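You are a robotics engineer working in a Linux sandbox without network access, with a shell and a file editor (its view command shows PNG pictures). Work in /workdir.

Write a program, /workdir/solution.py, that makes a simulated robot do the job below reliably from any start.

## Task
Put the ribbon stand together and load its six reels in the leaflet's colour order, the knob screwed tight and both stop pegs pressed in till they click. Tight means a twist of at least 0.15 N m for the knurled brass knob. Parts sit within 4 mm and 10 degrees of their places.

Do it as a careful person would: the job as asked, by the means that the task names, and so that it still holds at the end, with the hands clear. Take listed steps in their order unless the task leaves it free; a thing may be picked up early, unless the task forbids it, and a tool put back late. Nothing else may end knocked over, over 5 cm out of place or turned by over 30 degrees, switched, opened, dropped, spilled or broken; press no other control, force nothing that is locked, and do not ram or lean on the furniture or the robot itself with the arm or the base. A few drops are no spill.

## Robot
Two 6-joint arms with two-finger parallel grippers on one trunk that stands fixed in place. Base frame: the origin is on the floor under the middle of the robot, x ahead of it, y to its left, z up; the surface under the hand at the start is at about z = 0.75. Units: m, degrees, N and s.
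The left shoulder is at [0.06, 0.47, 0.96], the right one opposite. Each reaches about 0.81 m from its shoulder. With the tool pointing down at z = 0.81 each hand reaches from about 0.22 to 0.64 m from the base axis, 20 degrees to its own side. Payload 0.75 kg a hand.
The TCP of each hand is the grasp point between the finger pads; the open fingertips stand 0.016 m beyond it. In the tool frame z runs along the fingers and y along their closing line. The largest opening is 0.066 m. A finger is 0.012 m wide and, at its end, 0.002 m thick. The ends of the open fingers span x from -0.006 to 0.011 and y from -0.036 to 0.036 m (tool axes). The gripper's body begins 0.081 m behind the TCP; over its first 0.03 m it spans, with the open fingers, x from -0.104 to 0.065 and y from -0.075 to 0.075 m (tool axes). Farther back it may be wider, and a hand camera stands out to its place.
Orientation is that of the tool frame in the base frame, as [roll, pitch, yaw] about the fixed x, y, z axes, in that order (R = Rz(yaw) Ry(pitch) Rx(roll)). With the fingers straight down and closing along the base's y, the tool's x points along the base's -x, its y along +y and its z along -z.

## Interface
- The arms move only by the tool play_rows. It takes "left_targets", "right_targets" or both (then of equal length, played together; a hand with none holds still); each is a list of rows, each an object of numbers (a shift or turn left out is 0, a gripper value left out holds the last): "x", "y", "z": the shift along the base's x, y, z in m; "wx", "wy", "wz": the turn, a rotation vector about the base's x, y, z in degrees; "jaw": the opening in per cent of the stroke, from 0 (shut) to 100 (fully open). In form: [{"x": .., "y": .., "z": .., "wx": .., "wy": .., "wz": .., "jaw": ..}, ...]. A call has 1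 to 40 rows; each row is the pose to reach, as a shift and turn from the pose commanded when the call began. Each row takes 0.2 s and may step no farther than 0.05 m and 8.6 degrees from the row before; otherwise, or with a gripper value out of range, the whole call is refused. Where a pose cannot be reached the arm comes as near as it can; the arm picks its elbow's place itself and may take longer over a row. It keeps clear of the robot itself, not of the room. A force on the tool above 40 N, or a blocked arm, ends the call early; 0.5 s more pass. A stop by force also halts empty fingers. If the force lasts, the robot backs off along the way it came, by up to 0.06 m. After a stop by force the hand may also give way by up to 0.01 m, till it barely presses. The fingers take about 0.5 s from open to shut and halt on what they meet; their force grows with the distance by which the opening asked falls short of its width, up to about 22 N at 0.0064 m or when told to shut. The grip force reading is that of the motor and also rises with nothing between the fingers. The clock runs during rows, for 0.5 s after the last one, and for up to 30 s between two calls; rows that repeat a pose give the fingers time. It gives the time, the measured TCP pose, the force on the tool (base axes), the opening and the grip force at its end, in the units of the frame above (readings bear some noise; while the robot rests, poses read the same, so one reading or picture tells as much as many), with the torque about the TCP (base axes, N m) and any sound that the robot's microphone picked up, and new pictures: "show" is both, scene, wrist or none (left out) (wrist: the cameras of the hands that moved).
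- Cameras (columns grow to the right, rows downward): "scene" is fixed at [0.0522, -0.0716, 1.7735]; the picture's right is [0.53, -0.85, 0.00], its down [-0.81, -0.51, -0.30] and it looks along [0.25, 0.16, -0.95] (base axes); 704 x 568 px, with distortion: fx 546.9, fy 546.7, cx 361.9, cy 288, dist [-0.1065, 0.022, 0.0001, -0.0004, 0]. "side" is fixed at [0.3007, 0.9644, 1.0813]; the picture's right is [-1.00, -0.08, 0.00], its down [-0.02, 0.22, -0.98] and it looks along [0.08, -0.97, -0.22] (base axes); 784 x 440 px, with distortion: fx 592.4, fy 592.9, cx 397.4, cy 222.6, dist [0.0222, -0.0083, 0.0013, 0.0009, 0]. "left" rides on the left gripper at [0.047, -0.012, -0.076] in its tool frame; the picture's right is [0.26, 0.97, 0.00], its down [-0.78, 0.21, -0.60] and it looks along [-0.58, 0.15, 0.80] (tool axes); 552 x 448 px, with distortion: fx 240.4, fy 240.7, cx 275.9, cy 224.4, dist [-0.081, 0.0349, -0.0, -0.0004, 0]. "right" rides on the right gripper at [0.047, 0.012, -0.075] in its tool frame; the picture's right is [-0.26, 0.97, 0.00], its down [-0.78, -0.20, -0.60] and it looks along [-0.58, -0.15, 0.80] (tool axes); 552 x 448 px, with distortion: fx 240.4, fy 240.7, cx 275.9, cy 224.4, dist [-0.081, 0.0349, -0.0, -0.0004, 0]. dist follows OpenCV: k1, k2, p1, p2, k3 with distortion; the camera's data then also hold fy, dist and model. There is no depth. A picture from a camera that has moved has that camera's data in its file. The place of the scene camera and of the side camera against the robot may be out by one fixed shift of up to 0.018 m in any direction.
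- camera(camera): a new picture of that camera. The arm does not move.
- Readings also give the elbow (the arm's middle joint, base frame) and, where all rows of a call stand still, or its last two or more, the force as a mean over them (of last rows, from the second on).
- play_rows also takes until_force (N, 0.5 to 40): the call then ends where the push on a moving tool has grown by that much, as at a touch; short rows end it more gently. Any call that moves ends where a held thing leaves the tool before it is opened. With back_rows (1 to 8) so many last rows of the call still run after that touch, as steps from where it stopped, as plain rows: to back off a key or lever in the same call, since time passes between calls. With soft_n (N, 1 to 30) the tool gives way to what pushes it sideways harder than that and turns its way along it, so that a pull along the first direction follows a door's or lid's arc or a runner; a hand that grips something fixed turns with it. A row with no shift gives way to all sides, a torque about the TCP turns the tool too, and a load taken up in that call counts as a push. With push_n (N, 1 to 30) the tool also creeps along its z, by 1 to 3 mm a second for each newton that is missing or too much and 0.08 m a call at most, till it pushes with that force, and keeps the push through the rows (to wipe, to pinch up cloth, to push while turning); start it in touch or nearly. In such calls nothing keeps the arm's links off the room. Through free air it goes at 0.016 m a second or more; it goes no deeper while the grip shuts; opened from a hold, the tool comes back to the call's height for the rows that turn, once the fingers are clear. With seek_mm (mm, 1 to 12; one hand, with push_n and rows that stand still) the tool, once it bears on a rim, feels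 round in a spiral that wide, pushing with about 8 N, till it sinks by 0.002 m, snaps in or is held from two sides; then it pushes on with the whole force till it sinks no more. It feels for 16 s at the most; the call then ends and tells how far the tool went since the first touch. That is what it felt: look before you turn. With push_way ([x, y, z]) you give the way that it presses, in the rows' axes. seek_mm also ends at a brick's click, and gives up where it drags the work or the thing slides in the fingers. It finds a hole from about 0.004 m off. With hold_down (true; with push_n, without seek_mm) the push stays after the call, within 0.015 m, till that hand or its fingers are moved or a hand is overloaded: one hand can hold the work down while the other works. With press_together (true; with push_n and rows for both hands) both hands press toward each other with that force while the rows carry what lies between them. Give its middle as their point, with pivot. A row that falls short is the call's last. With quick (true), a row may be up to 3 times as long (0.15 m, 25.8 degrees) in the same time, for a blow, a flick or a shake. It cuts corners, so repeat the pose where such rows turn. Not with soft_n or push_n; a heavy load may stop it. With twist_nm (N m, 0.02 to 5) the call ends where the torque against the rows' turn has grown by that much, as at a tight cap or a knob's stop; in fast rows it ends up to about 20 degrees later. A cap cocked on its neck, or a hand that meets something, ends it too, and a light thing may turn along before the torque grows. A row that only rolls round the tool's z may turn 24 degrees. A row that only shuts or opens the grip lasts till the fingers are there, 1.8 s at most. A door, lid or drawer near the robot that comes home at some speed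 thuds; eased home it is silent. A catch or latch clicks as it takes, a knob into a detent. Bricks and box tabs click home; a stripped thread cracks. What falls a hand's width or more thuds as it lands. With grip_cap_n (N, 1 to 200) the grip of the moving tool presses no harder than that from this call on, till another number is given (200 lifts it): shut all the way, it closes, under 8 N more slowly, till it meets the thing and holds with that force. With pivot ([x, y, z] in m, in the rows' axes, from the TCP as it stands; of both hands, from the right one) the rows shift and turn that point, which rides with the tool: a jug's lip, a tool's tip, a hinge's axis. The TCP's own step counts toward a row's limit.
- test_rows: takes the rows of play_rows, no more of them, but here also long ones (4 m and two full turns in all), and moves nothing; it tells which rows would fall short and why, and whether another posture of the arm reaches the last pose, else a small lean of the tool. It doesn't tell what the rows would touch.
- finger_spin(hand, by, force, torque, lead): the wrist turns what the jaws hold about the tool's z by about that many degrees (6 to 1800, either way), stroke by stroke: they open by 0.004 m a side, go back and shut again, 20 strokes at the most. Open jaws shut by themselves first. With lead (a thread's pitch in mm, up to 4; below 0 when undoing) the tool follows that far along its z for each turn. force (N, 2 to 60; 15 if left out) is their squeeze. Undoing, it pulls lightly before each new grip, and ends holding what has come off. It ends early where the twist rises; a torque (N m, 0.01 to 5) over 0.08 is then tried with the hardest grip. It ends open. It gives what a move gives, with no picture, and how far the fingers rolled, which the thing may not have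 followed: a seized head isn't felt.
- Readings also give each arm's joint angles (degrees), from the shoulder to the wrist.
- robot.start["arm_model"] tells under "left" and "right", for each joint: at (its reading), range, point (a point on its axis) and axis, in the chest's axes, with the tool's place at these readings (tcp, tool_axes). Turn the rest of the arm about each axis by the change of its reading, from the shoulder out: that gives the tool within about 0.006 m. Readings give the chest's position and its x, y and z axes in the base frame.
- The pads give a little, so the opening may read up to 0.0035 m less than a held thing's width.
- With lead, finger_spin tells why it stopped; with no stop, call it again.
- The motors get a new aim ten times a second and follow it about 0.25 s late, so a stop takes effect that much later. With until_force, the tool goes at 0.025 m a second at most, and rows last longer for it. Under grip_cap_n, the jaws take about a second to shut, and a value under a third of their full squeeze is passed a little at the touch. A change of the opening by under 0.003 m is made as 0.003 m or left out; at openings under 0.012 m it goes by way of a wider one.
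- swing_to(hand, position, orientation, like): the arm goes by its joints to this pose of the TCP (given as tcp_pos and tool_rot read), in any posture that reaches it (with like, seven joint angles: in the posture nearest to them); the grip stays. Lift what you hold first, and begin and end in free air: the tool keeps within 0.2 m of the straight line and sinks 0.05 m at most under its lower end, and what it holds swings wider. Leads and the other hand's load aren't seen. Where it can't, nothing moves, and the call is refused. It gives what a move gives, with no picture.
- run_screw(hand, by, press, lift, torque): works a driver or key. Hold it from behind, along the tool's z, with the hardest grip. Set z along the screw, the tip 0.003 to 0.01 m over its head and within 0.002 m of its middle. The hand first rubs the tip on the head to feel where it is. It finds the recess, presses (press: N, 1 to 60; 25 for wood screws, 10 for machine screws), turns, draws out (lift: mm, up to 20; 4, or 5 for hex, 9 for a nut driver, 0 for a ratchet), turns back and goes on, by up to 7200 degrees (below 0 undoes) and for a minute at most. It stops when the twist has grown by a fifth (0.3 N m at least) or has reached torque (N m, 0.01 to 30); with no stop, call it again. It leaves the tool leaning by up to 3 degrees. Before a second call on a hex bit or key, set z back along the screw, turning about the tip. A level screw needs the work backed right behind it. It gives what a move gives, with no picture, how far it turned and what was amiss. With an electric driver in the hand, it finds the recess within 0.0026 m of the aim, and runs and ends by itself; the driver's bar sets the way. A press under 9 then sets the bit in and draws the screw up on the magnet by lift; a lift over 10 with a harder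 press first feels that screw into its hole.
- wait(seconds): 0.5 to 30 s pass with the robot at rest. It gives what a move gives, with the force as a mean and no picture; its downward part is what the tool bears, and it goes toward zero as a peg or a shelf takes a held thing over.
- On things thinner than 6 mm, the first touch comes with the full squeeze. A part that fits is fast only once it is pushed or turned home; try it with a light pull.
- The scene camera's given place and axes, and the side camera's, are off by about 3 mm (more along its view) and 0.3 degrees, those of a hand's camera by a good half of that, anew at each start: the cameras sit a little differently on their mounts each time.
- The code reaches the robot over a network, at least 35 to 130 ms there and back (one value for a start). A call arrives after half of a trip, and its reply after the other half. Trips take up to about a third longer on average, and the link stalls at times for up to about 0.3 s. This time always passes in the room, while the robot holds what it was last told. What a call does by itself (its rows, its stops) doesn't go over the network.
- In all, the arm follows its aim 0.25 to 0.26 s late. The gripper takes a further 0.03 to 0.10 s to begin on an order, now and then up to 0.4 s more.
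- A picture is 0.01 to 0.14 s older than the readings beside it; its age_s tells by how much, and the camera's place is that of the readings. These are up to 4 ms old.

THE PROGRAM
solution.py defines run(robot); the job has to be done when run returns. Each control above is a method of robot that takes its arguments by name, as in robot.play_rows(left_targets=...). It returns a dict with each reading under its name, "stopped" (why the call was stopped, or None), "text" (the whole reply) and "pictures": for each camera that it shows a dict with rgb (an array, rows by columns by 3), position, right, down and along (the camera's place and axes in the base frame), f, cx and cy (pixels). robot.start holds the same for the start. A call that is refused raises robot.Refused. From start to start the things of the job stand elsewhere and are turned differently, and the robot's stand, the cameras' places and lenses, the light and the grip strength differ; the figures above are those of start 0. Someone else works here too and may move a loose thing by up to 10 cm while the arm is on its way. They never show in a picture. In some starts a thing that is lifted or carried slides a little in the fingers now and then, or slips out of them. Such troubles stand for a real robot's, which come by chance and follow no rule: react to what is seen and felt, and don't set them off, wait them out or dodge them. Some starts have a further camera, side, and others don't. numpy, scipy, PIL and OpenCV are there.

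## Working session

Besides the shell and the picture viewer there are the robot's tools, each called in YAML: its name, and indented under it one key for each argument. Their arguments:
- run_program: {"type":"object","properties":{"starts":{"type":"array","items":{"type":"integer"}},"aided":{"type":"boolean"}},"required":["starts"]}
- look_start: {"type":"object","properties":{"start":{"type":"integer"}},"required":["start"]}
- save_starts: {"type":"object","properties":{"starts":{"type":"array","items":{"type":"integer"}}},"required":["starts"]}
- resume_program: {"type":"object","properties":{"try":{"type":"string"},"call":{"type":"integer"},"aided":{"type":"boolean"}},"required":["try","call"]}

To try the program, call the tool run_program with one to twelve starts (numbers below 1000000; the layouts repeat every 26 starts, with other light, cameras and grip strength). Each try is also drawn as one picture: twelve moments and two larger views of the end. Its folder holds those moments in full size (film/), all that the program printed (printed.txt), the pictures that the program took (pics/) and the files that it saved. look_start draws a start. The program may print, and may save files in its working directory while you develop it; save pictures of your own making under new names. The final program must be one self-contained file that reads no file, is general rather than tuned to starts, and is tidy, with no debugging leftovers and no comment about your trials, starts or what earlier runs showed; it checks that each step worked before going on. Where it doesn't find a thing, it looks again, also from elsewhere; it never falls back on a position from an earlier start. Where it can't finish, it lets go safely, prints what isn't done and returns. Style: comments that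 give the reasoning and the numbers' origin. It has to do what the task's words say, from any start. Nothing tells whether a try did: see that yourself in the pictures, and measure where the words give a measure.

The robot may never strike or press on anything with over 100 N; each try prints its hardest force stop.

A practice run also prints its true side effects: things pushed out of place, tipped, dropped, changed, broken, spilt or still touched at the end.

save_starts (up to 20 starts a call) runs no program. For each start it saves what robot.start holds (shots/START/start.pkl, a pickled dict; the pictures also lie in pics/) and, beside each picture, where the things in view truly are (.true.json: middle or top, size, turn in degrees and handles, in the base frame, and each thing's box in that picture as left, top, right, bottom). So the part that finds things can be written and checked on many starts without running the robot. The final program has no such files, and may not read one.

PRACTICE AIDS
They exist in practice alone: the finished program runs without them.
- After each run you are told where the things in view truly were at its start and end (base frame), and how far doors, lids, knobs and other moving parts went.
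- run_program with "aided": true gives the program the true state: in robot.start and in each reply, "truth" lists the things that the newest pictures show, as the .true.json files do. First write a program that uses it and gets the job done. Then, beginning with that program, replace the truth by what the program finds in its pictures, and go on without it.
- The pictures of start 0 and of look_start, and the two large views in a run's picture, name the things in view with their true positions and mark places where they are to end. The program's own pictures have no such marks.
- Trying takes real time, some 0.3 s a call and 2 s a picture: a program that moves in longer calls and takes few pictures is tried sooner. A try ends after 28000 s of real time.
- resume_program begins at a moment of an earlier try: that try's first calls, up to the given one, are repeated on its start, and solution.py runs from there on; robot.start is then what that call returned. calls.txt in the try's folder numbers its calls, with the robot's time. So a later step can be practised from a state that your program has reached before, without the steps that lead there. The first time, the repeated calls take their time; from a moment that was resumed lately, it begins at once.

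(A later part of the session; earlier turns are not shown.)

```bash
cd /workdir && cat src/a_geom.py src/b_fit.py
```

```text
import copy
import math
from functools import partial
from itertools import combinations

import cv2
import numpy as np
from scipy import ndimage
from scipy.linalg import block_diag
from scipy.optimize import least_squares
from scipy.spatial.transform import Rotation

# ---------------------------------------------------------------------------
# Geometry helpers. A pose is a 4 x 4 matrix; lengths in m, angles in degrees.
# ---------------------------------------------------------------------------
UP = np.array([0.0, 0.0, 1.0])


def vec(*values):
    return np.array(values, float)


def norm(v):
    return math.sqrt(float(np.dot(v, v)))


def unit(v):
    return np.asarray(v, float) / max(norm(v), 1e-12)


def wrap(angle):
    return (angle + 180.0) % 360.0 - 180.0


def heading(angle):
    return vec(math.cos(math.radians(angle)), math.sin(math.radians(angle)), 0.0)


def bearing(v):
    return np.degrees(np.arctan2(v[..., 1], v[..., 0]))


def angle_between(a, b):
    return math.degrees(math.acos(max(-1.0, min(1.0, unit(a) @ unit(b)))))


def rot(rotvec):
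    return cv2.Rodrigues(np.radians(np.asarray(rotvec, float)))[0]


def rotvec(R):
    return Rotation.from_matrix(R).as_rotvec(degrees=True)


def about(axis, angle):
    """The rotation about axis 0, 1 or 2. Like pose, inv, forward and inverse, it takes one or many."""
    c, s = np.cos(np.radians(angle)), np.sin(np.radians(angle))
    i, j = (axis + 1) % 3, (axis + 2) % 3
    R = np.zeros(np.shape(angle) + (3, 3))
    R[..., axis, axis], R[..., i, i], R[..., j, j], R[..., j, i], R[..., i, j] = 1.0, c, c, s, -s
    return R


rot_x, rot_y, rot_z = (partial(about, axis) for axis in range(3))


def turn_onto(a, b):
    """The smallest rotation that takes direction a to direction b."""
    return rot(unit(np.cross(a, b)) * angle_between(a, b))


def pose(R=None, p=(0, 0, 0)):
    R = np.eye(3) if R is None else R
    T = np.zeros(np.broadcast_shapes(R.shape[:-2], np.shape(p)[:-1]) + (4, 4))
    T[..., :3, :3], T[..., :3, 3], T[..., 3, 3] = R, p, 1.0
    return T


def inv(T):
    return np.linalg.inv(T)


def apply(T, points):
    return np.asarray(points, float) @ T[:3, :3].T + T[:3, 3]


def shifted(T, shift):
    return pose(T[..., :3, :3], T[..., :3, 3] + shift)


def between(A, B, share):
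    """The pose that lies `share` of the way from A to B."""
    return pose(rot(share * rotvec(B[:3, :3] @ A[:3, :3].T)) @ A[:3, :3], A[:3, 3] + share * (B[:3, 3] - A[:3, 3]))


def gap(A, B):
    """Distance and angle between two poses."""
    return norm(A[:3, 3] - B[:3, 3]), norm(rotvec(A[:3, :3] @ B[:3, :3].T))


def frame(z, x):
    """Rotation whose z axis is z and whose x axis lies as near to x as it can."""
    z = unit(z)
    x = unit(np.asarray(x, float) - z * (z @ x))
    return np.column_stack([x, np.cross(z, x), z])


# ---------------------------------------------------------------------------
# Arm kinematics. Link lengths and ranges are those of robot.start["arm_model"];
# its third joint is locked and left out.
# ---------------------------------------------------------------------------
SIDE = {"left": 1.0, "right": -1.0}
UPPER_ARM = vec(0.0595, 0.0, 0.3)
FOREARM = 0.3
WRIST_TO_TCP = 0.2
JOINT_LOW = vec(-175, -104, 2, -175, -105, -175)
JOINT_HIGH = vec(175, 70, 178, 175, 126, 175)


def shoulder(hand):
    return vec(0.06, 0.47 * SIDE[hand], 0.96)


def forward(hand, q):
    """Tool pose, elbow and wrist for six joint angles."""
    s = SIDE[hand]
    R = rot_z(-s * q[..., 0])
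    elbow = shoulder(hand) + R @ rot_y(q[..., 1]) @ UPPER_ARM
    R = R @ rot_y(q[..., 1] + q[..., 2])
    wrist = elbow + FOREARM * R[..., 2]
    R = R @ rot_z(-s * q[..., 3]) @ rot_y(q[..., 4]) @ rot_z(-s * q[..., 5])
    return pose(R, wrist + WRIST_TO_TCP * R[..., 2]), elbow, wrist


def inverse(hand, T):
    """The elbow-up posture with the wrist bent forward that reaches T, ranges unchecked.

    Out of reach it gives a straight elbow, which lies outside the range that is used.
    """
    def arccos(x):
        return np.degrees(np.arccos(np.clip(x, -1.0, 1.0)))

    s = SIDE[hand]
    w = T[..., :3, 3] - WRIST_TO_TCP * T[..., :3, 2] - shoulder(hand)
    upper, reach = norm(UPPER_ARM), np.linalg.norm(w, axis=-1)
    crank = arccos(UPPER_ARM[2] / upper)
    elbow = crank + arccos((reach ** 2 - upper ** 2 - FOREARM ** 2) / (2 * upper * FOREARM))
    lift = arccos(w[..., 2] / reach) - crank - arccos((reach ** 2 + upper ** 2 - FOREARM ** 2) / (2 * upper * reach))
    M = np.swapaxes(rot_z(bearing(w)) @ rot_y(lift + elbow), -1, -2) @ T[..., :3, :3]
    spin = bearing(M[..., 2, :] * (-1, 1, 1))
    return np.stack([-s * bearing(w), lift, elbow, -s * bearing(M[..., 2]), arccos(M[..., 2, 2]), -s * spin], -1)
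# ---------------------------------------------------------------------------
# Pictures, and fitting the edges of a known shape to them.
# ---------------------------------------------------------------------------
class Picture:
    """One camera picture with its lens and the place that the robot gives for it."""

    def __init__(self, data):
        self.rgb = np.asarray(data["rgb"], np.float32)
        self.soft = cv2.GaussianBlur(self.rgb, (0, 0), 0.7)
        self.height, self.width = self.rgb.shape[:2]
        self.f = float(data["f"])
        self.K = np.array([[self.f, 0, data["cx"]], [0, data.get("fy", self.f), data["cy"]], [0, 0, 1]])
        self.dist = np.array(data.get("dist", np.zeros(5)), float)
        self.place = pose(frame(data["along"], data["right"]), data["position"])
        self.hidden = np.zeros((self.height, self.width), bool)

    def showing(self, rgb):
        """The same view with other pixels, and nothing masked."""
        other = copy.copy(self)
        other.rgb, other.soft, other.hidden = rgb, cv2.GaussianBlur(rgb, (0, 0), 0.7), np.zeros_like(self.hidden)
        return other

    def project(self, points):
        """Pixels of points given in the camera's axes."""
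        points = np.asarray(points, float)
        xy = np.clip(points[..., :2] / np.maximum(points[..., 2:], 1e-4), -2.5, 2.5)
        x, y = xy[..., 0], xy[..., 1]
        k1, k2, p1, p2, k3 = self.dist
        r2 = x * x + y * y
        gain = 1 + r2 * (k1 + r2 * (k2 + r2 * k3))
        u = x * gain + 2 * p1 * x * y + p2 * (r2 + 2 * x * x)
        v = y * gain + 2 * p2 * x * y + p1 * (r2 + 2 * y * y)
        return np.stack([self.K[0, 0] * u + self.K[0, 2], self.K[1, 1] * v + self.K[1, 2]], -1)

    def rays(self, pixels):
        """Directions (z = 1) in the camera's axes for pixels."""
        xy = cv2.undistortPoints(np.asarray(pixels, float).reshape(-1, 1, 2), self.K, self.dist)[:, 0]
        return np.column_stack([xy, np.ones(len(xy))])

    def sample(self, image, pixels):
        pixels = np.asarray(pixels, np.float32)
        return cv2.remap(image, pixels[..., 0], pixels[..., 1], cv2.INTER_LINEAR, borderMode=cv2.BORDER_REPLICATE)

    def shows(self, pixels):
        """Which pixels lie inside the picture and off the fingers."""
        u, v = np.rint(pixels[..., 0]).astype(int), np.rint(pixels[..., 1]).astype(int)
        inside = (u > 2) & (v > 2) & (u < self.width - 3) & (v < self.height - 3)
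        return inside & ~self.hidden[np.clip(v, 0, self.height - 1), np.clip(u, 0, self.width - 1)]


# Which way the colour (R, G, B) changes on leaving one stuff for another (None: whatever is
# behind, mostly the grey table). Red against blue tells wood from grey without heeding shadows.
ANY_STEP = vec(0, 0, 0)
LIGHTER = vec(0.45, 0.45, 0.45)
COOLER = vec(-1.0, 0.2, 0.8)


def colour_step(inside, outside):
    if inside == outside:
        return ANY_STEP
    if (inside, outside) == ("beech", "walnut"):
        return -LIGHTER
    if inside == "steel":
        return -COOLER if outside else ANY_STEP
    if inside == "brass":
        return vec(-0.3, -0.5, 1.0) if outside is None else ANY_STEP
    if inside in ("walnut", "beech") and outside in (None, "card", "steel"):
        return COOLER
    return ANY_STEP


class Shape:
    """A part as boxes and round rods along its own axes, with flat marks on their faces."""

    def __init__(self, spacing):
        self.spacing = spacing
        self.solids = []
        self.fixed = []

    def _add(self, points, along, face_a, face_b, out, solid, step):
        columns = [np.broadcast_to(c, points.shape) for c in (points, along, face_a, face_b, out, step)]
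        self.fixed.append(np.column_stack(columns + [np.full(len(points), solid)]))

    def _between(self, a, b):
        count = max(2, int(norm(b - a) / self.spacing))
        return a + np.outer((np.arange(count) + 0.5) / count, b - a)

    def _around(self, axis, radius):
        count = max(20, int(2 * math.pi * radius / self.spacing))
        turn = np.arange(count) * 2 * math.pi / count
        radial = np.zeros((count, 3))
        radial[:, (axis + 1) % 3], radial[:, (axis + 2) % 3] = np.cos(turn), np.sin(turn)
        return radial, np.cross(np.eye(3)[axis], radial)

    def box(self, low, high, stuff, edges=True):
        ends = np.array([low, high], float)
        self.solids.append(dict(low=ends[0], high=ends[1], stuff=stuff, axis=None))
        for i, j, k in ((0, 1, 2), (1, 2, 0), (2, 0, 1)) if edges else ():
            for a, b in ((0, 0), (0, 1), (1, 0), (1, 1)):
                line = ends.copy()
                line[:, j], line[:, k] = ends[a, j], ends[b, k]
                face_a, face_b = np.eye(3)[j] * (2 * a - 1), np.eye(3)[k] * (2 * b - 1)
                self._add(self._between(*line), np.eye(3)[i], face_a, face_b, face_a + face_b,
                          len(self.solids) - 1, ANY_STEP)

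    def rod(self, axis, start, length, radius, stuff, rims=(0, 1), sides=True, rounded=0.0):
        """Rounded rims lie that much further in, and show as an edge only in outline."""
        start = np.array(start, float)
        direction = np.eye(3)[axis]
        self.solids.append(dict(low=start, high=start + length * direction, stuff=stuff, axis=axis,
                                radius=radius, sides=sides, rounded=rounded))
        radial, along = self._around(axis, radius)
        for end in rims:
            cap = direction * (2 * end - 1)
            points = start + end * length * direction + radius * radial - rounded * (cap + radial)
            self._add(points, along, cap, radial, cap + radial, len(self.solids) - 1, ANY_STEP)

    def ring(self, centre, axis, facing, radius, step):
        """A circle drawn on a face; `step` is the change of colour going outward."""
        radial, along = self._around(axis, radius)
        face = facing * np.eye(3)[axis]
        self._add(np.array(centre, float) + radius * radial, along, face, face, radial, -1, step)

    def line(self, a, b, face, out, step):
        """A straight edge drawn on a face; `step` is the change of colour going toward `out`."""
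        self._add(self._between(a, b), unit(b - a), face, face, unit(out), -1, step)

    def patch(self, centre, half_a, half_b, face, step):
        """A rectangle drawn on a face."""
        centre, half_a, half_b = (np.array(v, float) for v in (centre, half_a, half_b))
        for out, along in ((half_a, half_b), (-half_a, half_b), (half_b, half_a), (-half_b, half_a)):
            self.line(centre + out - along, centre + out + along, face, out, step)

    def spans(self, eye, rays):
        """Where each ray (eye + t * ray) enters and leaves each solid; row 0 stands for no solid."""
        rays = np.where(np.abs(rays) < 1e-9, 1e-9, rays)
        enter, leave = [np.full(len(rays), np.inf)], [np.full(len(rays), -np.inf)]
        for s in self.solids:
            t = np.stack([(s["low"] - eye) / rays, (s["high"] - eye) / rays])
            if s["axis"] is None:
                near, far = t.min(0).max(1), t.max(0).min(1)
            else:
                across = [k for k in range(3) if k != s["axis"]]
                o, d = (eye - s["low"])[across], rays[:, across]
                a, b = (d * d).sum(1), d @ o
                root = b * b - a * (o @ o - s["radius"] ** 2)
                half = np.where(root > 0, np.sqrt(np.abs(root)), -1.0)
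                near = np.maximum((-b - half) / a, t.min(0)[:, s["axis"]])
                far = np.minimum((-b + half) / a, t.max(0)[:, s["axis"]])
            hit = (far > near) & (far > 0)
            enter.append(np.where(hit, near, np.inf))
            leave.append(np.where(hit, far, -np.inf))
        return np.array(enter), np.array(leave)

    def hides(self, eye, points):
        """Which points lie behind the shape; a graze of under 1 mm is an edge of its own."""
        rays = points - eye
        length = np.linalg.norm(rays, axis=1)
        enter, leave = self.spans(eye, rays / length[:, None])
        return (np.minimum(leave, length) - enter > 0.001).any(0)

    def edges(self, eye):
        """The edge points seen from `eye`: place, direction, outward side and colour step."""
        rows = list(self.fixed)
        for index, s in enumerate(self.solids):
            if s["axis"] is None or not s["sides"]:
                continue
            direction = np.eye(3)[s["axis"]]
            toward = (eye - s["low"]) * (1 - direction)
            cos = s["radius"] / norm(toward)
            for sign in (-1, 1) if cos < 1 else ():
                out = cos * unit(toward) + sign * math.sqrt(1 - cos * cos) * np.cross(direction, unit(toward))
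                points = self._between(s["low"], s["high"]) + s["radius"] * out
                columns = (points, direction, toward, -toward, out, ANY_STEP)
                rows.append(np.column_stack([np.broadcast_to(c, points.shape) for c in columns]
                                            + [np.full(len(points), index)]))
        rows = np.vstack(rows)
        view = eye - rows[:, :3]
        view /= np.linalg.norm(view, axis=1)[:, None]
        front_a, front_b = (rows[:, 6:9] * view).sum(1), (rows[:, 9:12] * view).sum(1)
        keep = np.where(rows[:, 18] < 0, front_a > 0.15, (front_a > 0) | (front_b > 0))
        keep &= np.abs((rows[:, 3:6] * view).sum(1)) < 0.97
        rounded = np.array([s.get("rounded", 0.0) for s in self.solids] + [0.0])[rows[:, 18].astype(int)]
        keep &= (rounded == 0) | (front_a * front_b < 0)
        keep[keep] = ~self.hides(eye, (rows[:, :3] + rounded[:, None] * rows[:, 12:15])[keep])
        rows, outline = rows[keep], ((front_a > 0) != (front_b > 0))[keep]
        points, out, step = rows[:, :3], rows[:, 12:15], rows[:, 15:18].copy()
        behind = self.spans(eye, points + 0.001 * out - eye)[0].argmin(0) - 1
        stuffs = [s["stuff"] for s in self.solids] + [None]
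        for own, other in set(zip(rows[outline, 18].astype(int), behind[outline])):
            step[outline & (rows[:, 18] == own) & (behind == other)] = colour_step(stuffs[own], stuffs[other])
        return points, rows[:, 3:6], out, step


def visible_edges(picture, shape, X, screens=()):
    """Edge points of `shape` at pose X (camera axes), with their pixels and outward picture normals.

    `screens` are (shape, pose) pairs of other things that may stand in front.
    """
    points, along, out, step = shape.edges(inv(X)[:3, 3])
    seen = apply(X, points)
    pixels = picture.project(seen)
    keep = (seen[:, 2] > 0.02) & picture.shows(pixels)
    for other, Y in screens:
        keep &= ~other.hides(inv(Y)[:3, 3], apply(inv(Y), seen))
    points, along, out, step, pixels = (a[keep] for a in (points, along, out, step, pixels))
    tangent = picture.project(apply(X, points + 1e-4 * along)) - pixels
    stretch = np.linalg.norm(tangent, axis=1) + 1e-9
    normal = tangent[:, ::-1] * (1, -1) / stretch[:, None]
    normal *= np.sign(((picture.project(apply(X, points + 1e-4 * out)) - pixels) * normal).sum(1) + 1e-12)[:, None]
    # Points closer than 3 px share their error, so they count for less; so do edges of unknown colours.
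    weight = np.minimum(1.0, stretch * 1e4 * shape.spacing / 3.0) * np.where(step.any(1), 1.0, 0.5)
    return points, pixels, normal, step, weight


def edge_profiles(picture, pixels, normal, step, offsets):
    """How strongly the expected colour step shows at each offset along each normal."""
    spots = pixels[:, None] + offsets[None, :, None] * normal[:, None]
    side = normal[:, None, ::-1] * (1, -1)
    colours = sum(picture.sample(picture.soft, spots + k * side) for k in (-1, 0, 1)) / 3
    slope = np.gradient(colours, offsets, axis=1)
    response = np.where(step.any(1)[:, None], (slope * step[:, None]).sum(2), 0.6 * np.linalg.norm(slope, axis=2))
    return response * picture.shows(spots), colours.mean(2)


def twist(X, delta):
    """X moved by a turn (rad) and a shift (m) given in its own axes."""
    return X @ pose(cv2.Rodrigues(delta[:3])[0], delta[3:])


class Fit:
    """A fitted pose, the share of the expected edges that were found, their amount and the pose's covariance."""

    def __init__(self, X, share=0.0, amount=0.0, covariance=None):
        self.X, self.share, self.amount, self.covariance = X, share, amount, covariance


def fit_shape(picture, shape, X, spread, reaches=(8, 5, 3, 2, 2), screens=(), prior=None):
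    """Refine pose X (camera axes) so that the shape's edges lie on the picture's.

    `spread` gives how far the pose may stray from `prior` (X if left out): three turns in
    degrees and three shifts in m, in the shape's axes. `reaches` are the search widths in px.
    """
    prior = X if prior is None else prior
    stiffness = 1.0 / np.concatenate([np.radians(spread[:3]), spread[3:]]) ** 2
    result = Fit(X)
    for reach in reaches:
        points, pixels, normal, step, weight = visible_edges(picture, shape, X, screens)
        if len(points) < 8:
            return Fit(X)
        offsets = np.arange(-reach - 1, reach + 1.01, 0.5)
        response, light = edge_profiles(picture, pixels, normal, step, offsets)
        contrast = response / (light + 20.0)
        peak = np.zeros(response.shape, bool)
        peak[:, 1:-1] = (response[:, 1:-1] >= response[:, :-2]) & (response[:, 1:-1] > response[:, 2:])
        # A step of 1.5 % of the brightness per px stands clear of the grain.
        merit = np.where(peak & (contrast > 0.015), contrast / (np.abs(contrast) + 0.06), 0.0)
        best = (merit * np.exp(-0.5 * (offsets / (0.8 * reach)) ** 2)).argmax(1).clip(1, len(offsets) - 2)
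        rows = np.arange(len(best))
        a, b, c = (response[rows, best + k] for k in (-1, 0, 1))
        found = offsets[best] + 0.25 * np.clip((a - c) / np.minimum(a - 2 * b + c, -1e-6), -1, 1)
        trust = weight * merit[rows, best]
        goal = (pixels * normal).sum(1) + found
        probes = [twist(X, d) for d in np.eye(6) * 1e-5]
        J = np.column_stack([((picture.project(apply(P, points)) - pixels) * normal).sum(1) / 1e-5 for P in probes])
        for scale in (0.6 * reach, 0.4 * reach, 0.25 * reach):
            miss = goal - (picture.project(apply(X, points)) * normal).sum(1)
            w = trust / (1 + (miss / max(scale, 0.6)) ** 2) ** 2 / 0.5 ** 2
            away = inv(prior) @ X
            away = np.concatenate([cv2.Rodrigues(away[:3, :3])[0][:, 0], away[:3, :3].T @ away[:3, 3]])
            H = J.T @ (J * w[:, None]) + np.diag(stiffness)
            X = twist(X, np.linalg.solve(H, J.T @ (w * miss) - stiffness * away))
        amount = float(weight[(trust > 0) & (np.abs(miss) < 1.0)].sum())
        result = Fit(X, amount / weight.sum(), amount, np.linalg.inv(H))
    return result


def slide_search(picture, shape, X, reach, screens=(), count=1):
    """Poses near X, turned about the camera, whose edges best meet the picture's within `reach` px."""
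    points, pixels, normal, step, weight = visible_edges(picture, shape, X, screens)
    if len(points) < 8:
        return [X]
    every = slice(None, None, max(1, len(points) // 150))
    seen, normal, step, weight = apply(X, points[every]), normal[every], step[every], weight[every]
    image = cv2.GaussianBlur(picture.rgb, (0, 0), 1.8)
    scale = ~picture.hidden[..., None] / (image.mean(2, keepdims=True) + 20.0)
    slopes = [(np.gradient(image, axis=k) * scale).astype(np.float32) for k in (1, 0)]
    centre = unit(seen.mean(0))
    axes = frame(centre, (1, 0, 0))
    grid = np.arange(-reach, reach + 0.1, 2.0)
    turns = np.stack(np.meshgrid(grid, grid), -1).reshape(-1, 2) / picture.f
    turns = Rotation.from_rotvec(turns @ axes[:, :2].T).as_matrix()
    spots = picture.project(seen @ turns.transpose(0, 2, 1))
    slope = sum(picture.sample(slopes[k], spots) * normal[:, k, None] for k in (0, 1))
    contrast = np.where(step.any(1), np.maximum((slope * step).sum(2), 0), 0.6 * np.linalg.norm(slope, axis=2))
    score = ((contrast / (contrast + 0.03)) @ weight).reshape(len(grid), -1)
    tops = np.flatnonzero(score == ndimage.maximum_filter(score, 5))
    return [pose(turns[k]) @ X for k in tops[np.argsort(-score.ravel()[tops])][:count]]
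```

```bash
cd /workdir && cat src/c_parts.py src/d_arm.py
```

```text
# ---------------------------------------------------------------------------
# The kit's parts and the robot's fingers, as measured in close pictures.
# ---------------------------------------------------------------------------
TABLE = 0.75
PLATE_TOP = 0.023   # the plate stands on 3 mm feet
SEAT = 0.115        # top of the post, above the table
STUD_TOP = 0.141
BAR_AXIS = 0.123    # the seated bar's axis: the hub is 16 mm high
BAR_END = 0.113
PEG_HOLE = 0.104    # from the bar's middle
ROD_RADIUS = 0.006
REEL_RADIUS, REEL_WIDTH = 0.027, 0.024
KNOB_RADIUS, KNOB_HEIGHT = 0.0111, 0.017
PEG_RADIUS, PEG_HEAD, PEG_PIN = 0.0065, 0.0157, 0.0104


def add_bar(shape, height):
    shape.box((-0.013, -0.010, height - 0.008), (0.013, 0.010, height + 0.008), "beech")
    for end in (-1, 1):
        # Each arm ends in a 3 mm chamfer; a thinner stub stands for it.
        shape.rod(0, (0.013 if end > 0 else -0.110, 0, height), 0.097, ROD_RADIUS, "beech", rims=())
        shape.rod(0, (0.110 if end > 0 else -BAR_END, 0, height), 0.003, 0.0037, "beech",
                  rims=(int(end > 0),), sides=False)
        shape.ring((end * PEG_HOLE, 0, height + 0.0059), 2, 1, 0.0018, LIGHTER)
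    shape.ring((0, 0, height + 0.008), 2, 1, 0.0032, LIGHTER)


def bar_shape():
    """Origin in the middle of the hub, x along the bar, z along its holes."""
    shape = Shape(0.002)
    add_bar(shape, 0.0)
    return shape


def stand_shape(bar=False, knob=False, reels=()):
    """Origin under the post on the table, x along the plate, the label toward -y.

    `reels` are the x of the reels on the bar; they and the knob only hide things.
    """
    shape = Shape(0.002)
    shape.box((-0.0996, -0.0495, 0.0035), (0.0996, 0.0495, PLATE_TOP), "walnut")
    shape.box((-0.0119, -0.0169, PLATE_TOP), (0.0119, 0.0169, SEAT), "walnut")
    shape.box((-0.0119, -0.0169, SEAT), (0.0119, -0.011, SEAT + 0.006), "walnut")
    shape.box((-0.0119, 0.011, SEAT), (0.0119, 0.0169, SEAT + 0.006), "walnut")
    shape.patch((0, -0.035, PLATE_TOP), (0.0405, 0, 0), (0, 0.0072, 0), UP, -LIGHTER)
    shape.patch((0, -0.0495, 0.013), (0.0405, 0, 0), (0, 0, 0.007), vec(0, -1, 0), -LIGHTER)
    if knob:
        shape.rod(2, (0, 0, BAR_AXIS + 0.008), KNOB_HEIGHT, KNOB_RADIUS, "brass", rims=(), sides=False)
    else:
        shape.rod(2, (0, 0, SEAT), STUD_TOP - SEAT, 0.0028, "steel", rims=(1,))
    if bar:
        add_bar(shape, BAR_AXIS)
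    for x in reels:
        shape.rod(0, (x - REEL_WIDTH / 2, 0, BAR_AXIS - 0.001), REEL_WIDTH, REEL_RADIUS, "card", rims=(), sides=False)
    return shape


def reel_shape():
    """Origin in the middle, z along the bore. Each white flange bears a ring in the ribbon's colour."""
    shape = Shape(0.002)
    shape.rod(2, (0, 0, -REEL_WIDTH / 2), REEL_WIDTH, REEL_RADIUS, "card", rims=(), sides=False)
    for face in (-1, 1):
        centre = (0, 0, face * REEL_WIDTH / 2)
        shape.ring(centre, 2, face, REEL_RADIUS, ANY_STEP)
        shape.ring(centre, 2, face, 0.02275, LIGHTER)
        shape.ring(centre, 2, face, 0.013, -LIGHTER)
    return shape


def knob_shape():
    """Origin in the middle, the closed end toward +z."""
    shape = Shape(0.0012)
    shape.rod(2, (0, 0, -KNOB_HEIGHT / 2), KNOB_HEIGHT, KNOB_RADIUS, "brass", rounded=0.0003)
    return shape


def peg_shape():
    """Origin in the middle of the head, the pin toward -z."""
    shape = Shape(0.001)
    shape.rod(2, (0, 0, -PEG_HEAD / 2), PEG_HEAD, PEG_RADIUS, "walnut", rounded=0.0003)
    shape.rod(2, (0, 0, -PEG_HEAD / 2 - PEG_PIN), PEG_PIN, 0.00185, "steel", rims=(0,), rounded=0.0002)
    return shape


BAR, REEL, KNOB, PEG = bar_shape(), reel_shape(), knob_shape(), peg_shape()

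# One finger as two convex pieces: x, distance outward of half the opening, z (tool axes).
# The inner faces toe in by 5 degrees, so the grip lies near the tips, 4 mm off the tool's z axis.
FINGER_BLADE = np.array([(-0.0004, 0, 0.016), (0.0094, 0, 0.016), (-0.0004, 0.002, 0.016), (0.0094, 0.002, 0.016),
                         (-0.024, 0.006, -0.053), (0.0215, 0.005, -0.036), (-0.024, 0.024, -0.053),
                         (0.0215, 0.021, -0.036), (0.0165, 0.012, -0.015)])
FINGER_ROOT = np.array([(x, y, z) for y in (0.006, 0.024) for x, z in (
    (0.021, -0.036), (0.029, -0.044), (0.032, -0.054), (0.029, -0.062), (-0.020, -0.080), (-0.024, -0.053))])


def on_finger(points, sign, width):
    return np.asarray(points) * (1, sign, 1) + (0, sign * width / 2, 0)


def finger_outline(width):
    """The fingers' straight edges that a hand camera sees dark against the table."""
    shape = Shape(0.001)
    for sign in (-1, 1):
        back, front, heel, outer, shin = on_finger(
            [(-0.0004, 0, 0.016), (0.0094, 0, 0.016), (-0.0164, 0.0041, -0.030),
             (0.0088, 0.0018, 0.0135), (0.0165, 0.0114, -0.015)], sign, width)
        face = vec(0.5, -0.4 * sign, -0.7)
        shape.line(back + 0.05 * (heel - back), heel, face, vec(-1, -sign, 0), LIGHTER)
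        shape.line(back + 0.1 * (front - back), back + 0.9 * (front - back), face, UP, LIGHTER)
        shape.line(outer + (0.0012, 0, 0), shin, face, vec(1, 0, 0), LIGHTER)
    return shape


def finger_mask(picture, mount, width):
    """The pixels that the fingers cover, with 3 px to spare."""
    mask = np.zeros(picture.hidden.shape, np.uint8)
    for sign in (-1, 1):
        for piece in (FINGER_BLADE, FINGER_ROOT):
            corners = apply(inv(mount), on_finger(piece, sign, width))
            share = np.linspace(0, 1, 5)[:, None, None, None]
            points = (share * corners[:, None] + (1 - share) * corners[None]).reshape(-1, 3)
            hull = cv2.convexHull(np.rint(picture.project(points[points[:, 2] > 0.004])).astype(np.int32))
            cv2.fillConvexPoly(mask, hull, 1)
    return cv2.dilate(mask, cv2.getStructuringElement(cv2.MORPH_ELLIPSE, (7, 7))) > 0


# ---------------------------------------------------------------------------
# Keeping clear: the arm as balls, everything else as boxes.
# ---------------------------------------------------------------------------
class Trouble(Exception):
    """A step did not work; the caller may look again and retry."""


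class Obstacles:
    """Boxes given as (pose of the middle, half sizes), and balls (x, y, z, radius) for the other arm."""

    def __init__(self, boxes, balls=None):
        self.boxes, self.balls = list(boxes), balls
        self.axes = np.array([T[:3, :3] for T, _ in self.boxes])
        self.middles = np.array([T[:3, 3] @ T[:3, :3] for T, _ in self.boxes])
        self.halves = np.array([half for _, half in self.boxes], float)

    def clearance(self, balls):
        outside = np.abs(balls[:, :3] @ self.axes - self.middles[:, None]) - self.halves[:, None]
        distance = np.sqrt((np.maximum(outside, 0) ** 2).sum(2)) + np.minimum(outside.max(2), 0)
        least = float((distance - balls[:, 3]).min())
        if self.balls is not None:
            apart = np.linalg.norm(balls[:, None, :3] - self.balls[None, :, :3], axis=2)
            # The robot stops its arms before they meet, so they keep a further 3 cm.
            least = min(least, float((apart - balls[:, None, 3] - self.balls[None, :, 3]).min()) - 0.03)
        return least


FINGER_BALLS = np.array([(0.004, 0.002, 0.012, 0.004), (0.004, 0.003, 0.003, 0.007), (0.003, 0.006, -0.011, 0.011),
                         (0.009, 0.012, -0.028, 0.011), (-0.006, 0.012, -0.028, 0.011),
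                         (0.016, 0.014, -0.052, 0.017), (-0.008, 0.014, -0.052, 0.017), (0.0, 0.014, -0.072, 0.02)])


def gripper_balls(hand, width):
    """Fingers, rail, body, wrist, the small camera (+x) and the big bracket (-x), in tool axes."""
    fingers = [np.column_stack([on_finger(FINGER_BALLS[:, :3], sign, width), FINGER_BALLS[:, 3]]) for sign in (-1, 1)]
    lens = -0.012 * SIDE[hand]
    body = [(0.0, y, -0.098, 0.021) for y in (-0.057, -0.028, 0.0, 0.028, 0.057)] + [
        (-0.005, -0.02, -0.125, 0.033), (-0.005, 0.02, -0.125, 0.033), (-0.005, 0, -0.16, 0.036), (0, 0, -0.2, 0.045),
        (0.052, lens, -0.082, 0.015), (0.033, lens, -0.088, 0.009), (-0.045, 0, -0.135, 0.018),
        (-0.087, -0.009, -0.116, 0.02), (-0.087, 0.009, -0.116, 0.02), (-0.07, 0, -0.135, 0.024)]
    return np.vstack(fingers + [body])


def moved_balls(T, balls):
    return np.column_stack([apply(T, balls[:, :3]), balls[:, 3]])


# ---------------------------------------------------------------------------
# One arm. Its joints read true but for a fixed offset each, which the pictures reveal;
# all poses here are true ones.
# ---------------------------------------------------------------------------
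STROKE = 0.066
GRIP = vec(0.004, 0.0, 0.012)     # the middle of the pads' ends, in tool axes
NO_LOAD = np.zeros((0, 4))


class Arm:
    def __init__(self, cell, hand, start):
        self.cell, self.hand = cell, hand
        self.offset = np.zeros(6)
        self.load = NO_LOAD
        self.read(start)
        # `aim` is the posture last commanded; `bias` is how far the dead bands' edges lie off their usual place.
        self.bias = np.zeros((2, 6))
        self.aim = self.q + self.band(self.q).mean(0)
        self.given_mount = inv(forward(hand, self.q)[0]) @ Picture(start["pictures"][hand]).place
        self.mount = self.given_mount

    def read(self, reply):
        self.width = reply[self.hand + "_grip_width"]
        self.grip = reply[self.hand + "_grasp_force"]
        self.q = np.delete(np.array(reply[self.hand + "_joint angles"], float), 2)
        turn = Rotation.from_euler("xyz", reply[self.hand + "_tool_rot"], degrees=True).as_matrix()
        self.refine(pose(turn, reply[self.hand + "_tcp_pos"]))

    def refine(self, T):
        """The angles read to 0.1 degree (1 mm at the hand), the pose to 0.1 mm: take the angles from it."""
        q = inverse(self.hand, T)
        if np.abs(q - self.q).max() < 3.0:
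            self.q = q

    def tool(self, q=None):
        return forward(self.hand, (self.q if q is None else q) + self.offset)[0]

    def posture(self, T, margin=4.0):
        """The readings at which the tool is at T, or None.

        Under 15 degrees of wrist bend the robot might flip the wrist; a nearly straight elbow
        (at 11 degrees) can't be steered outward.
        """
        q = wrap(inverse(self.hand, T) - self.offset)
        low = np.maximum(JOINT_LOW, (-180, -180, 18 - self.offset[2], -180, 11, -180)) + margin
        return q if np.all(q > low) and np.all(q < JOINT_HIGH - margin) else None

    def balls(self, q=None, width=None, load=None):
        T, elbow, wrist = forward(self.hand, (self.q if q is None else q) + self.offset)
        hand = np.vstack([gripper_balls(self.hand, self.width if width is None else width),
                          self.load if load is None else load])
        forearm = [(*(wrist + share * (elbow - wrist)), radius) for share, radius in (
            (0.15, 0.047), (0.3, 0.04), (0.5, 0.025), (0.7, 0.03), (1.0, 0.045))]
        return np.vstack([moved_balls(T, hand), forearm])

    def band(self, q):
        """Command minus reading (degrees) at which each joint starts to turn down and up.

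        The joints are springs with dry friction. At the shoulder, sag and friction grow
        with how far out the elbow and the wrist are; the figures are from small test moves.
        """
        _, elbow, wrist = forward(self.hand, q)
        out_elbow, out_wrist = (norm((p - shoulder(self.hand))[:2]) for p in (elbow, wrist))
        return self.bias + np.array([(-0.14, -0.4 - 4.7 * out_wrist, -0.78, -0.18, -0.28, -0.2),
                                     (0.14, 0.15 - 2.4 * out_elbow, 0.18, 0.22, 0.20, 0.22)])

    def aims(self, postures):
        """The commands that lead the joints through these postures, each dead band taken up."""
        q, slack, commands = self.q.copy(), self.aim - self.q, []
        for goal in postures:
            low, high = self.band(goal)
            moves = np.abs(goal - q) > 0.1
            slack = np.clip(np.where(moves, np.where(goal > q, high, low), slack), low, high)
            q = np.where(moves, goal, q)
            commands.append(q + slack)
        return commands

    def play(self, commands, jaw=None, **options):
        """One call of rows through the commanded postures."""
        start = forward(self.hand, self.aim)[0]
        rows = []
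        for command in commands:
            T = forward(self.hand, command)[0]
            values = np.concatenate([T[:3, 3] - start[:3, 3], rotvec(T[:3, :3] @ start[:3, :3].T)])
            rows.append(dict(zip(("x", "y", "z", "wx", "wy", "wz"), map(float, values))))
            if jaw is not None:
                rows[-1]["jaw"] = float(np.clip(100 * jaw / STROKE, 0, 100))
        reply = self.cell.call("play_rows", **{self.hand + "_targets": rows}, **options)
        self.aim = commands[-1]
        if reply["stopped"]:
            self.relax()
        return reply

    def swing(self, command):
        """Command a posture outright. Rows leave each joint some 0.2 degrees off its aim, this 0.05."""
        T = forward(self.hand, command)[0]
        angles = Rotation.from_matrix(T[:3, :3]).as_euler("xyz", degrees=True)
        try:
            reply = self.cell.call("swing_to", hand=self.hand, position=T[:3, 3].tolist(),
                                   orientation=angles.tolist(), like=np.insert(command, 2, 0.0).tolist())
        except self.cell.robot.Refused:
            return self.play([command] * 2)
        self.aim = command
        if reply["stopped"]:
            self.aim = self.q + self.band(self.q).mean(0)
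            raise Trouble(f"the {self.hand} arm was stopped: {reply['stopped']}")
        return reply

    def relax(self):
        """Command the present posture, so that the arm bears on nothing."""
        self.swing(self.q + self.band(self.q).mean(0))

    def follow(self, postures, jaw=None, rest=1, **options):
        """Go through the postures, a row each, and stand for `rest` more rows."""
        commands = []
        for command in self.aims(postures):
            last = commands[-1] if commands else self.aim
            distance, angle = gap(forward(self.hand, last)[0], forward(self.hand, command)[0])
            parts = int(max(distance / 0.045, angle / 8.0)) + 1
            commands += [last + (command - last) * (k + 1) / parts for k in range(parts)]
        commands += [commands[-1]] * rest
        # A row's turn is counted from the call's start, so no call may turn the tool half a turn.
        for first in range(0, len(commands), 21):
            reply = self.play(commands[first:first + 21], jaw, **options)
            if reply["stopped"]:
                raise Trouble(f"the {self.hand} arm was stopped: {reply['stopped']}")
        return reply

    def line(self, A, B, step, margin=1.0):
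        """Postures along the straight way from pose A to pose B, or None if it leaves the arm's range."""
        distance, angle = gap(A, B)
        count = int(max(distance / step, angle / 4.0)) + 1
        postures = [self.posture(between(A, B, (k + 1) / count), margin) for k in range(count)]
        if any(q is None for q in postures) or any(np.abs(a - b).max() > 60 for a, b in zip(postures, postures[1:])):
            return None
        return postures

    def glide(self, T, step=0.008, **options):
        """Go straight to T, `step` m a row."""
        postures = self.line(self.tool(), T, step)
        if postures is None or np.abs(postures[0] - self.q).max() > 60:
            raise Trouble(f"the {self.hand} arm can't go straight to its goal")
        return self.follow(postures, **options)

    def stroke(self, T, tip, way, length):
        """A joint step that takes tool point `tip` `length` along `way` and turns every joint by a sure amount.

        A joint that hardly turns may rest anywhere in its dead band, so the tool may tilt
        by a degree about the tip to give each joint something to do.
        """
        q = self.posture(T, 0.0)
        now, probes = self.tool(q), [self.tool(q + 0.01 * d) for d in np.eye(6)]
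        J = np.array([np.concatenate([apply(P, tip) - apply(now, tip), rotvec(P[:3, :3] @ now[:3, :3].T)])
                      for P in probes]).T / 0.01
        turns = np.random.default_rng(0).normal(0, 1, (400, 3))
        turns /= np.linalg.norm(turns, axis=1)[:, None]
        steps = np.linalg.solve(J, np.column_stack([np.tile(way * length, (400, 1)), turns]).T).T
        return steps[np.argmax((np.abs(steps[:, :5]) / (0.15, 0.25, 0.3, 0.45, 0.35)).min(1))]

    def settle(self, T, tip=GRIP, way=-UP, within=0.0005, along=0.0015, tries=5):
        """Bring tool point `tip` to its place at pose T, to `within` across `way` and `along` along it.

        The arm backs off 5 mm and comes in along `way`. Friction then holds every joint back
        by the same amount each time (to 0.25 mm at the hand), so each miss corrects the next run.
        """
        if self.posture(T, 1.0) is None:
            raise Trouble(f"the {self.hand} arm can't reach its goal")
        step = self.stroke(T, tip, way, 0.004)
        if gap(self.tool(), T)[0] > 0.008 or gap(self.tool(), T)[1] > 4.0:
            self.glide(shifted(T, -0.005 * way), rest=0)
        for attempt in range(tries):
            q = self.posture(T, 0.0)
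            low, high = self.band(q)
            self.swing(q - 1.3 * step + np.where(step > 0, low, high))
            self.swing(q + np.where(step > 0, high, low))
            self.bias[(step > 0).astype(int), np.arange(6)] += (0.9 if attempt == 0 else 0.6) * (q - self.q)
            self.bias = np.clip(self.bias, -1.5, 1.5)
            miss = apply(T, tip) - apply(self.tool(), tip)
            if norm(np.cross(miss, way)) < within and abs(miss @ way) < along:
                return True
        return False

    def set_jaw(self, width, rows=3, **options):
        return self.play([self.aim] * rows, jaw=width, **options)

    def route(self, goal, obstacles):
        """Postures that lead to the goal posture with 15 mm of room, or as much as the two ends have."""
        room = {id(q): min(0.015, obstacles.clearance(self.balls(q)) - 0.001) for q in (self.q, goal)}

        def leg(a, b):
            span = np.abs(b - a)
            count = int(max(span[:3].sum() / 2.5, span[3:].sum() / 6.0)) + 1
            for k in sorted(range(1, count), key=lambda k: abs(k - count / 2)):
                need = min(0.015, room.get(id(a), 1) + 0.002 * (k - 1), room.get(id(b), 1) + 0.002 * (count - k - 1))
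                if obstacles.clearance(self.balls(a + (b - a) * k / count)) < need:
                    return False
            return True

        def raised(q, lift):
            # Drawing the shoulder back lifts the hand; the wrist makes up for it.
            return np.clip(q + (0, -lift, 0, 0, lift * math.cos(math.radians(q[3])), 0),
                           np.maximum(JOINT_LOW + 5, (-180, -180, 0, -180, 15, -180)), JOINT_HIGH - 5)

        options = [[]] + [[raised(self.q, a)] * (a > 0) + [raised(goal, b)] * (b > 0) for a, b in (
            (8, 0), (0, 8), (8, 8), (16, 0), (0, 16), (16, 8), (8, 16), (16, 16), (25, 25), (35, 35))]
        generator = np.random.default_rng(0)
        for _ in range(150):
            ends = [raised(q + generator.normal(0, 1, 6) * (10, 0, 12, 12, 12, 15), generator.uniform(5, 35))
                    for q in (self.q, goal)]
            options.append(ends)
        for vias in options:
            corners = [self.q] + vias + [goal]
            if all(obstacles.clearance(self.balls(q)) > 0.015 for q in vias) and all(
                    leg(a, b) for a, b in zip(corners, corners[1:])):
                return corners
        raise Trouble(f"the {self.hand} arm finds no free way")

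    def travel(self, goal, obstacles, jaw=None, pace=1.0):
        """Go by the joints to a posture, round the obstacles, easing in at the end."""
        corners = self.route(goal, obstacles)
        postures = []
        for a, b in zip(corners, corners[1:]):
            length = max(np.abs(b - a) / (5.0, 5.0, 7.0, 7.0, 8.0, 12.0))
            count = int(max(length, gap(self.tool(a), self.tool(b))[1] / 7.0) / pace) + 1
            shares = (np.arange(count) + 1) / count
            if b is goal and count > 2:
                shares = np.concatenate([shares[:-1], 1 - vec(0.4, 0.1, 0) / count])
            postures += [a + (b - a) * share for share in shares]
        self.bias *= 0.5
        self.follow(postures, jaw)
        if np.abs(self.q - goal).max() > 8.0:
            raise Trouble(f"the {self.hand} arm did not get where it was sent")

    def look(self):
        """A picture of the hand's camera, with its true place and the fingers masked."""
        picture = Picture(self.cell.call("camera", camera=self.hand)["pictures"][self.hand])
        picture.q = self.q
        picture.place = self.tool() @ self.mount
        picture.hidden = finger_mask(picture, self.mount, self.width)
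        return picture

    def find_mount(self, pictures):
        """Where the camera truly sits, from the open fingers' outline; it may be 8 mm out along its view."""
        outline, spread = finger_outline(self.width), vec(0.05, 0.05, 0.05, 0.003, 0.003, 0.005)
        # The lightest of all views has the fingers on a light ground; cutting off the dark tones
        # wipes out the edges between their own faces.
        lightest = np.max([picture.rgb for picture in pictures], axis=0)
        flat = pictures[0].showing(np.maximum(lightest, 0.5 * np.percentile(lightest, 75)))
        rough = max((fit_shape(flat, outline, inv(shifted(self.given_mount, (0, y, z))), spread, (10, 7, 4, 3),
                               prior=inv(self.given_mount))
                     for y in (-0.003, 0.0, 0.003) for z in (-0.005, 0.0, 0.005)), key=lambda fit: fit.share)
        fits = [fit_shape(picture.showing(picture.rgb), outline, rough.X, spread, (2, 2), prior=inv(self.given_mount))
                for picture in pictures]
        places = [inv(fit.X)[:3, 3] for fit in fits if fit.share > 0.7]
        if places:
            self.mount = pose(self.given_mount[:3, :3], np.median(places, axis=0))
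        return bool(places)
```

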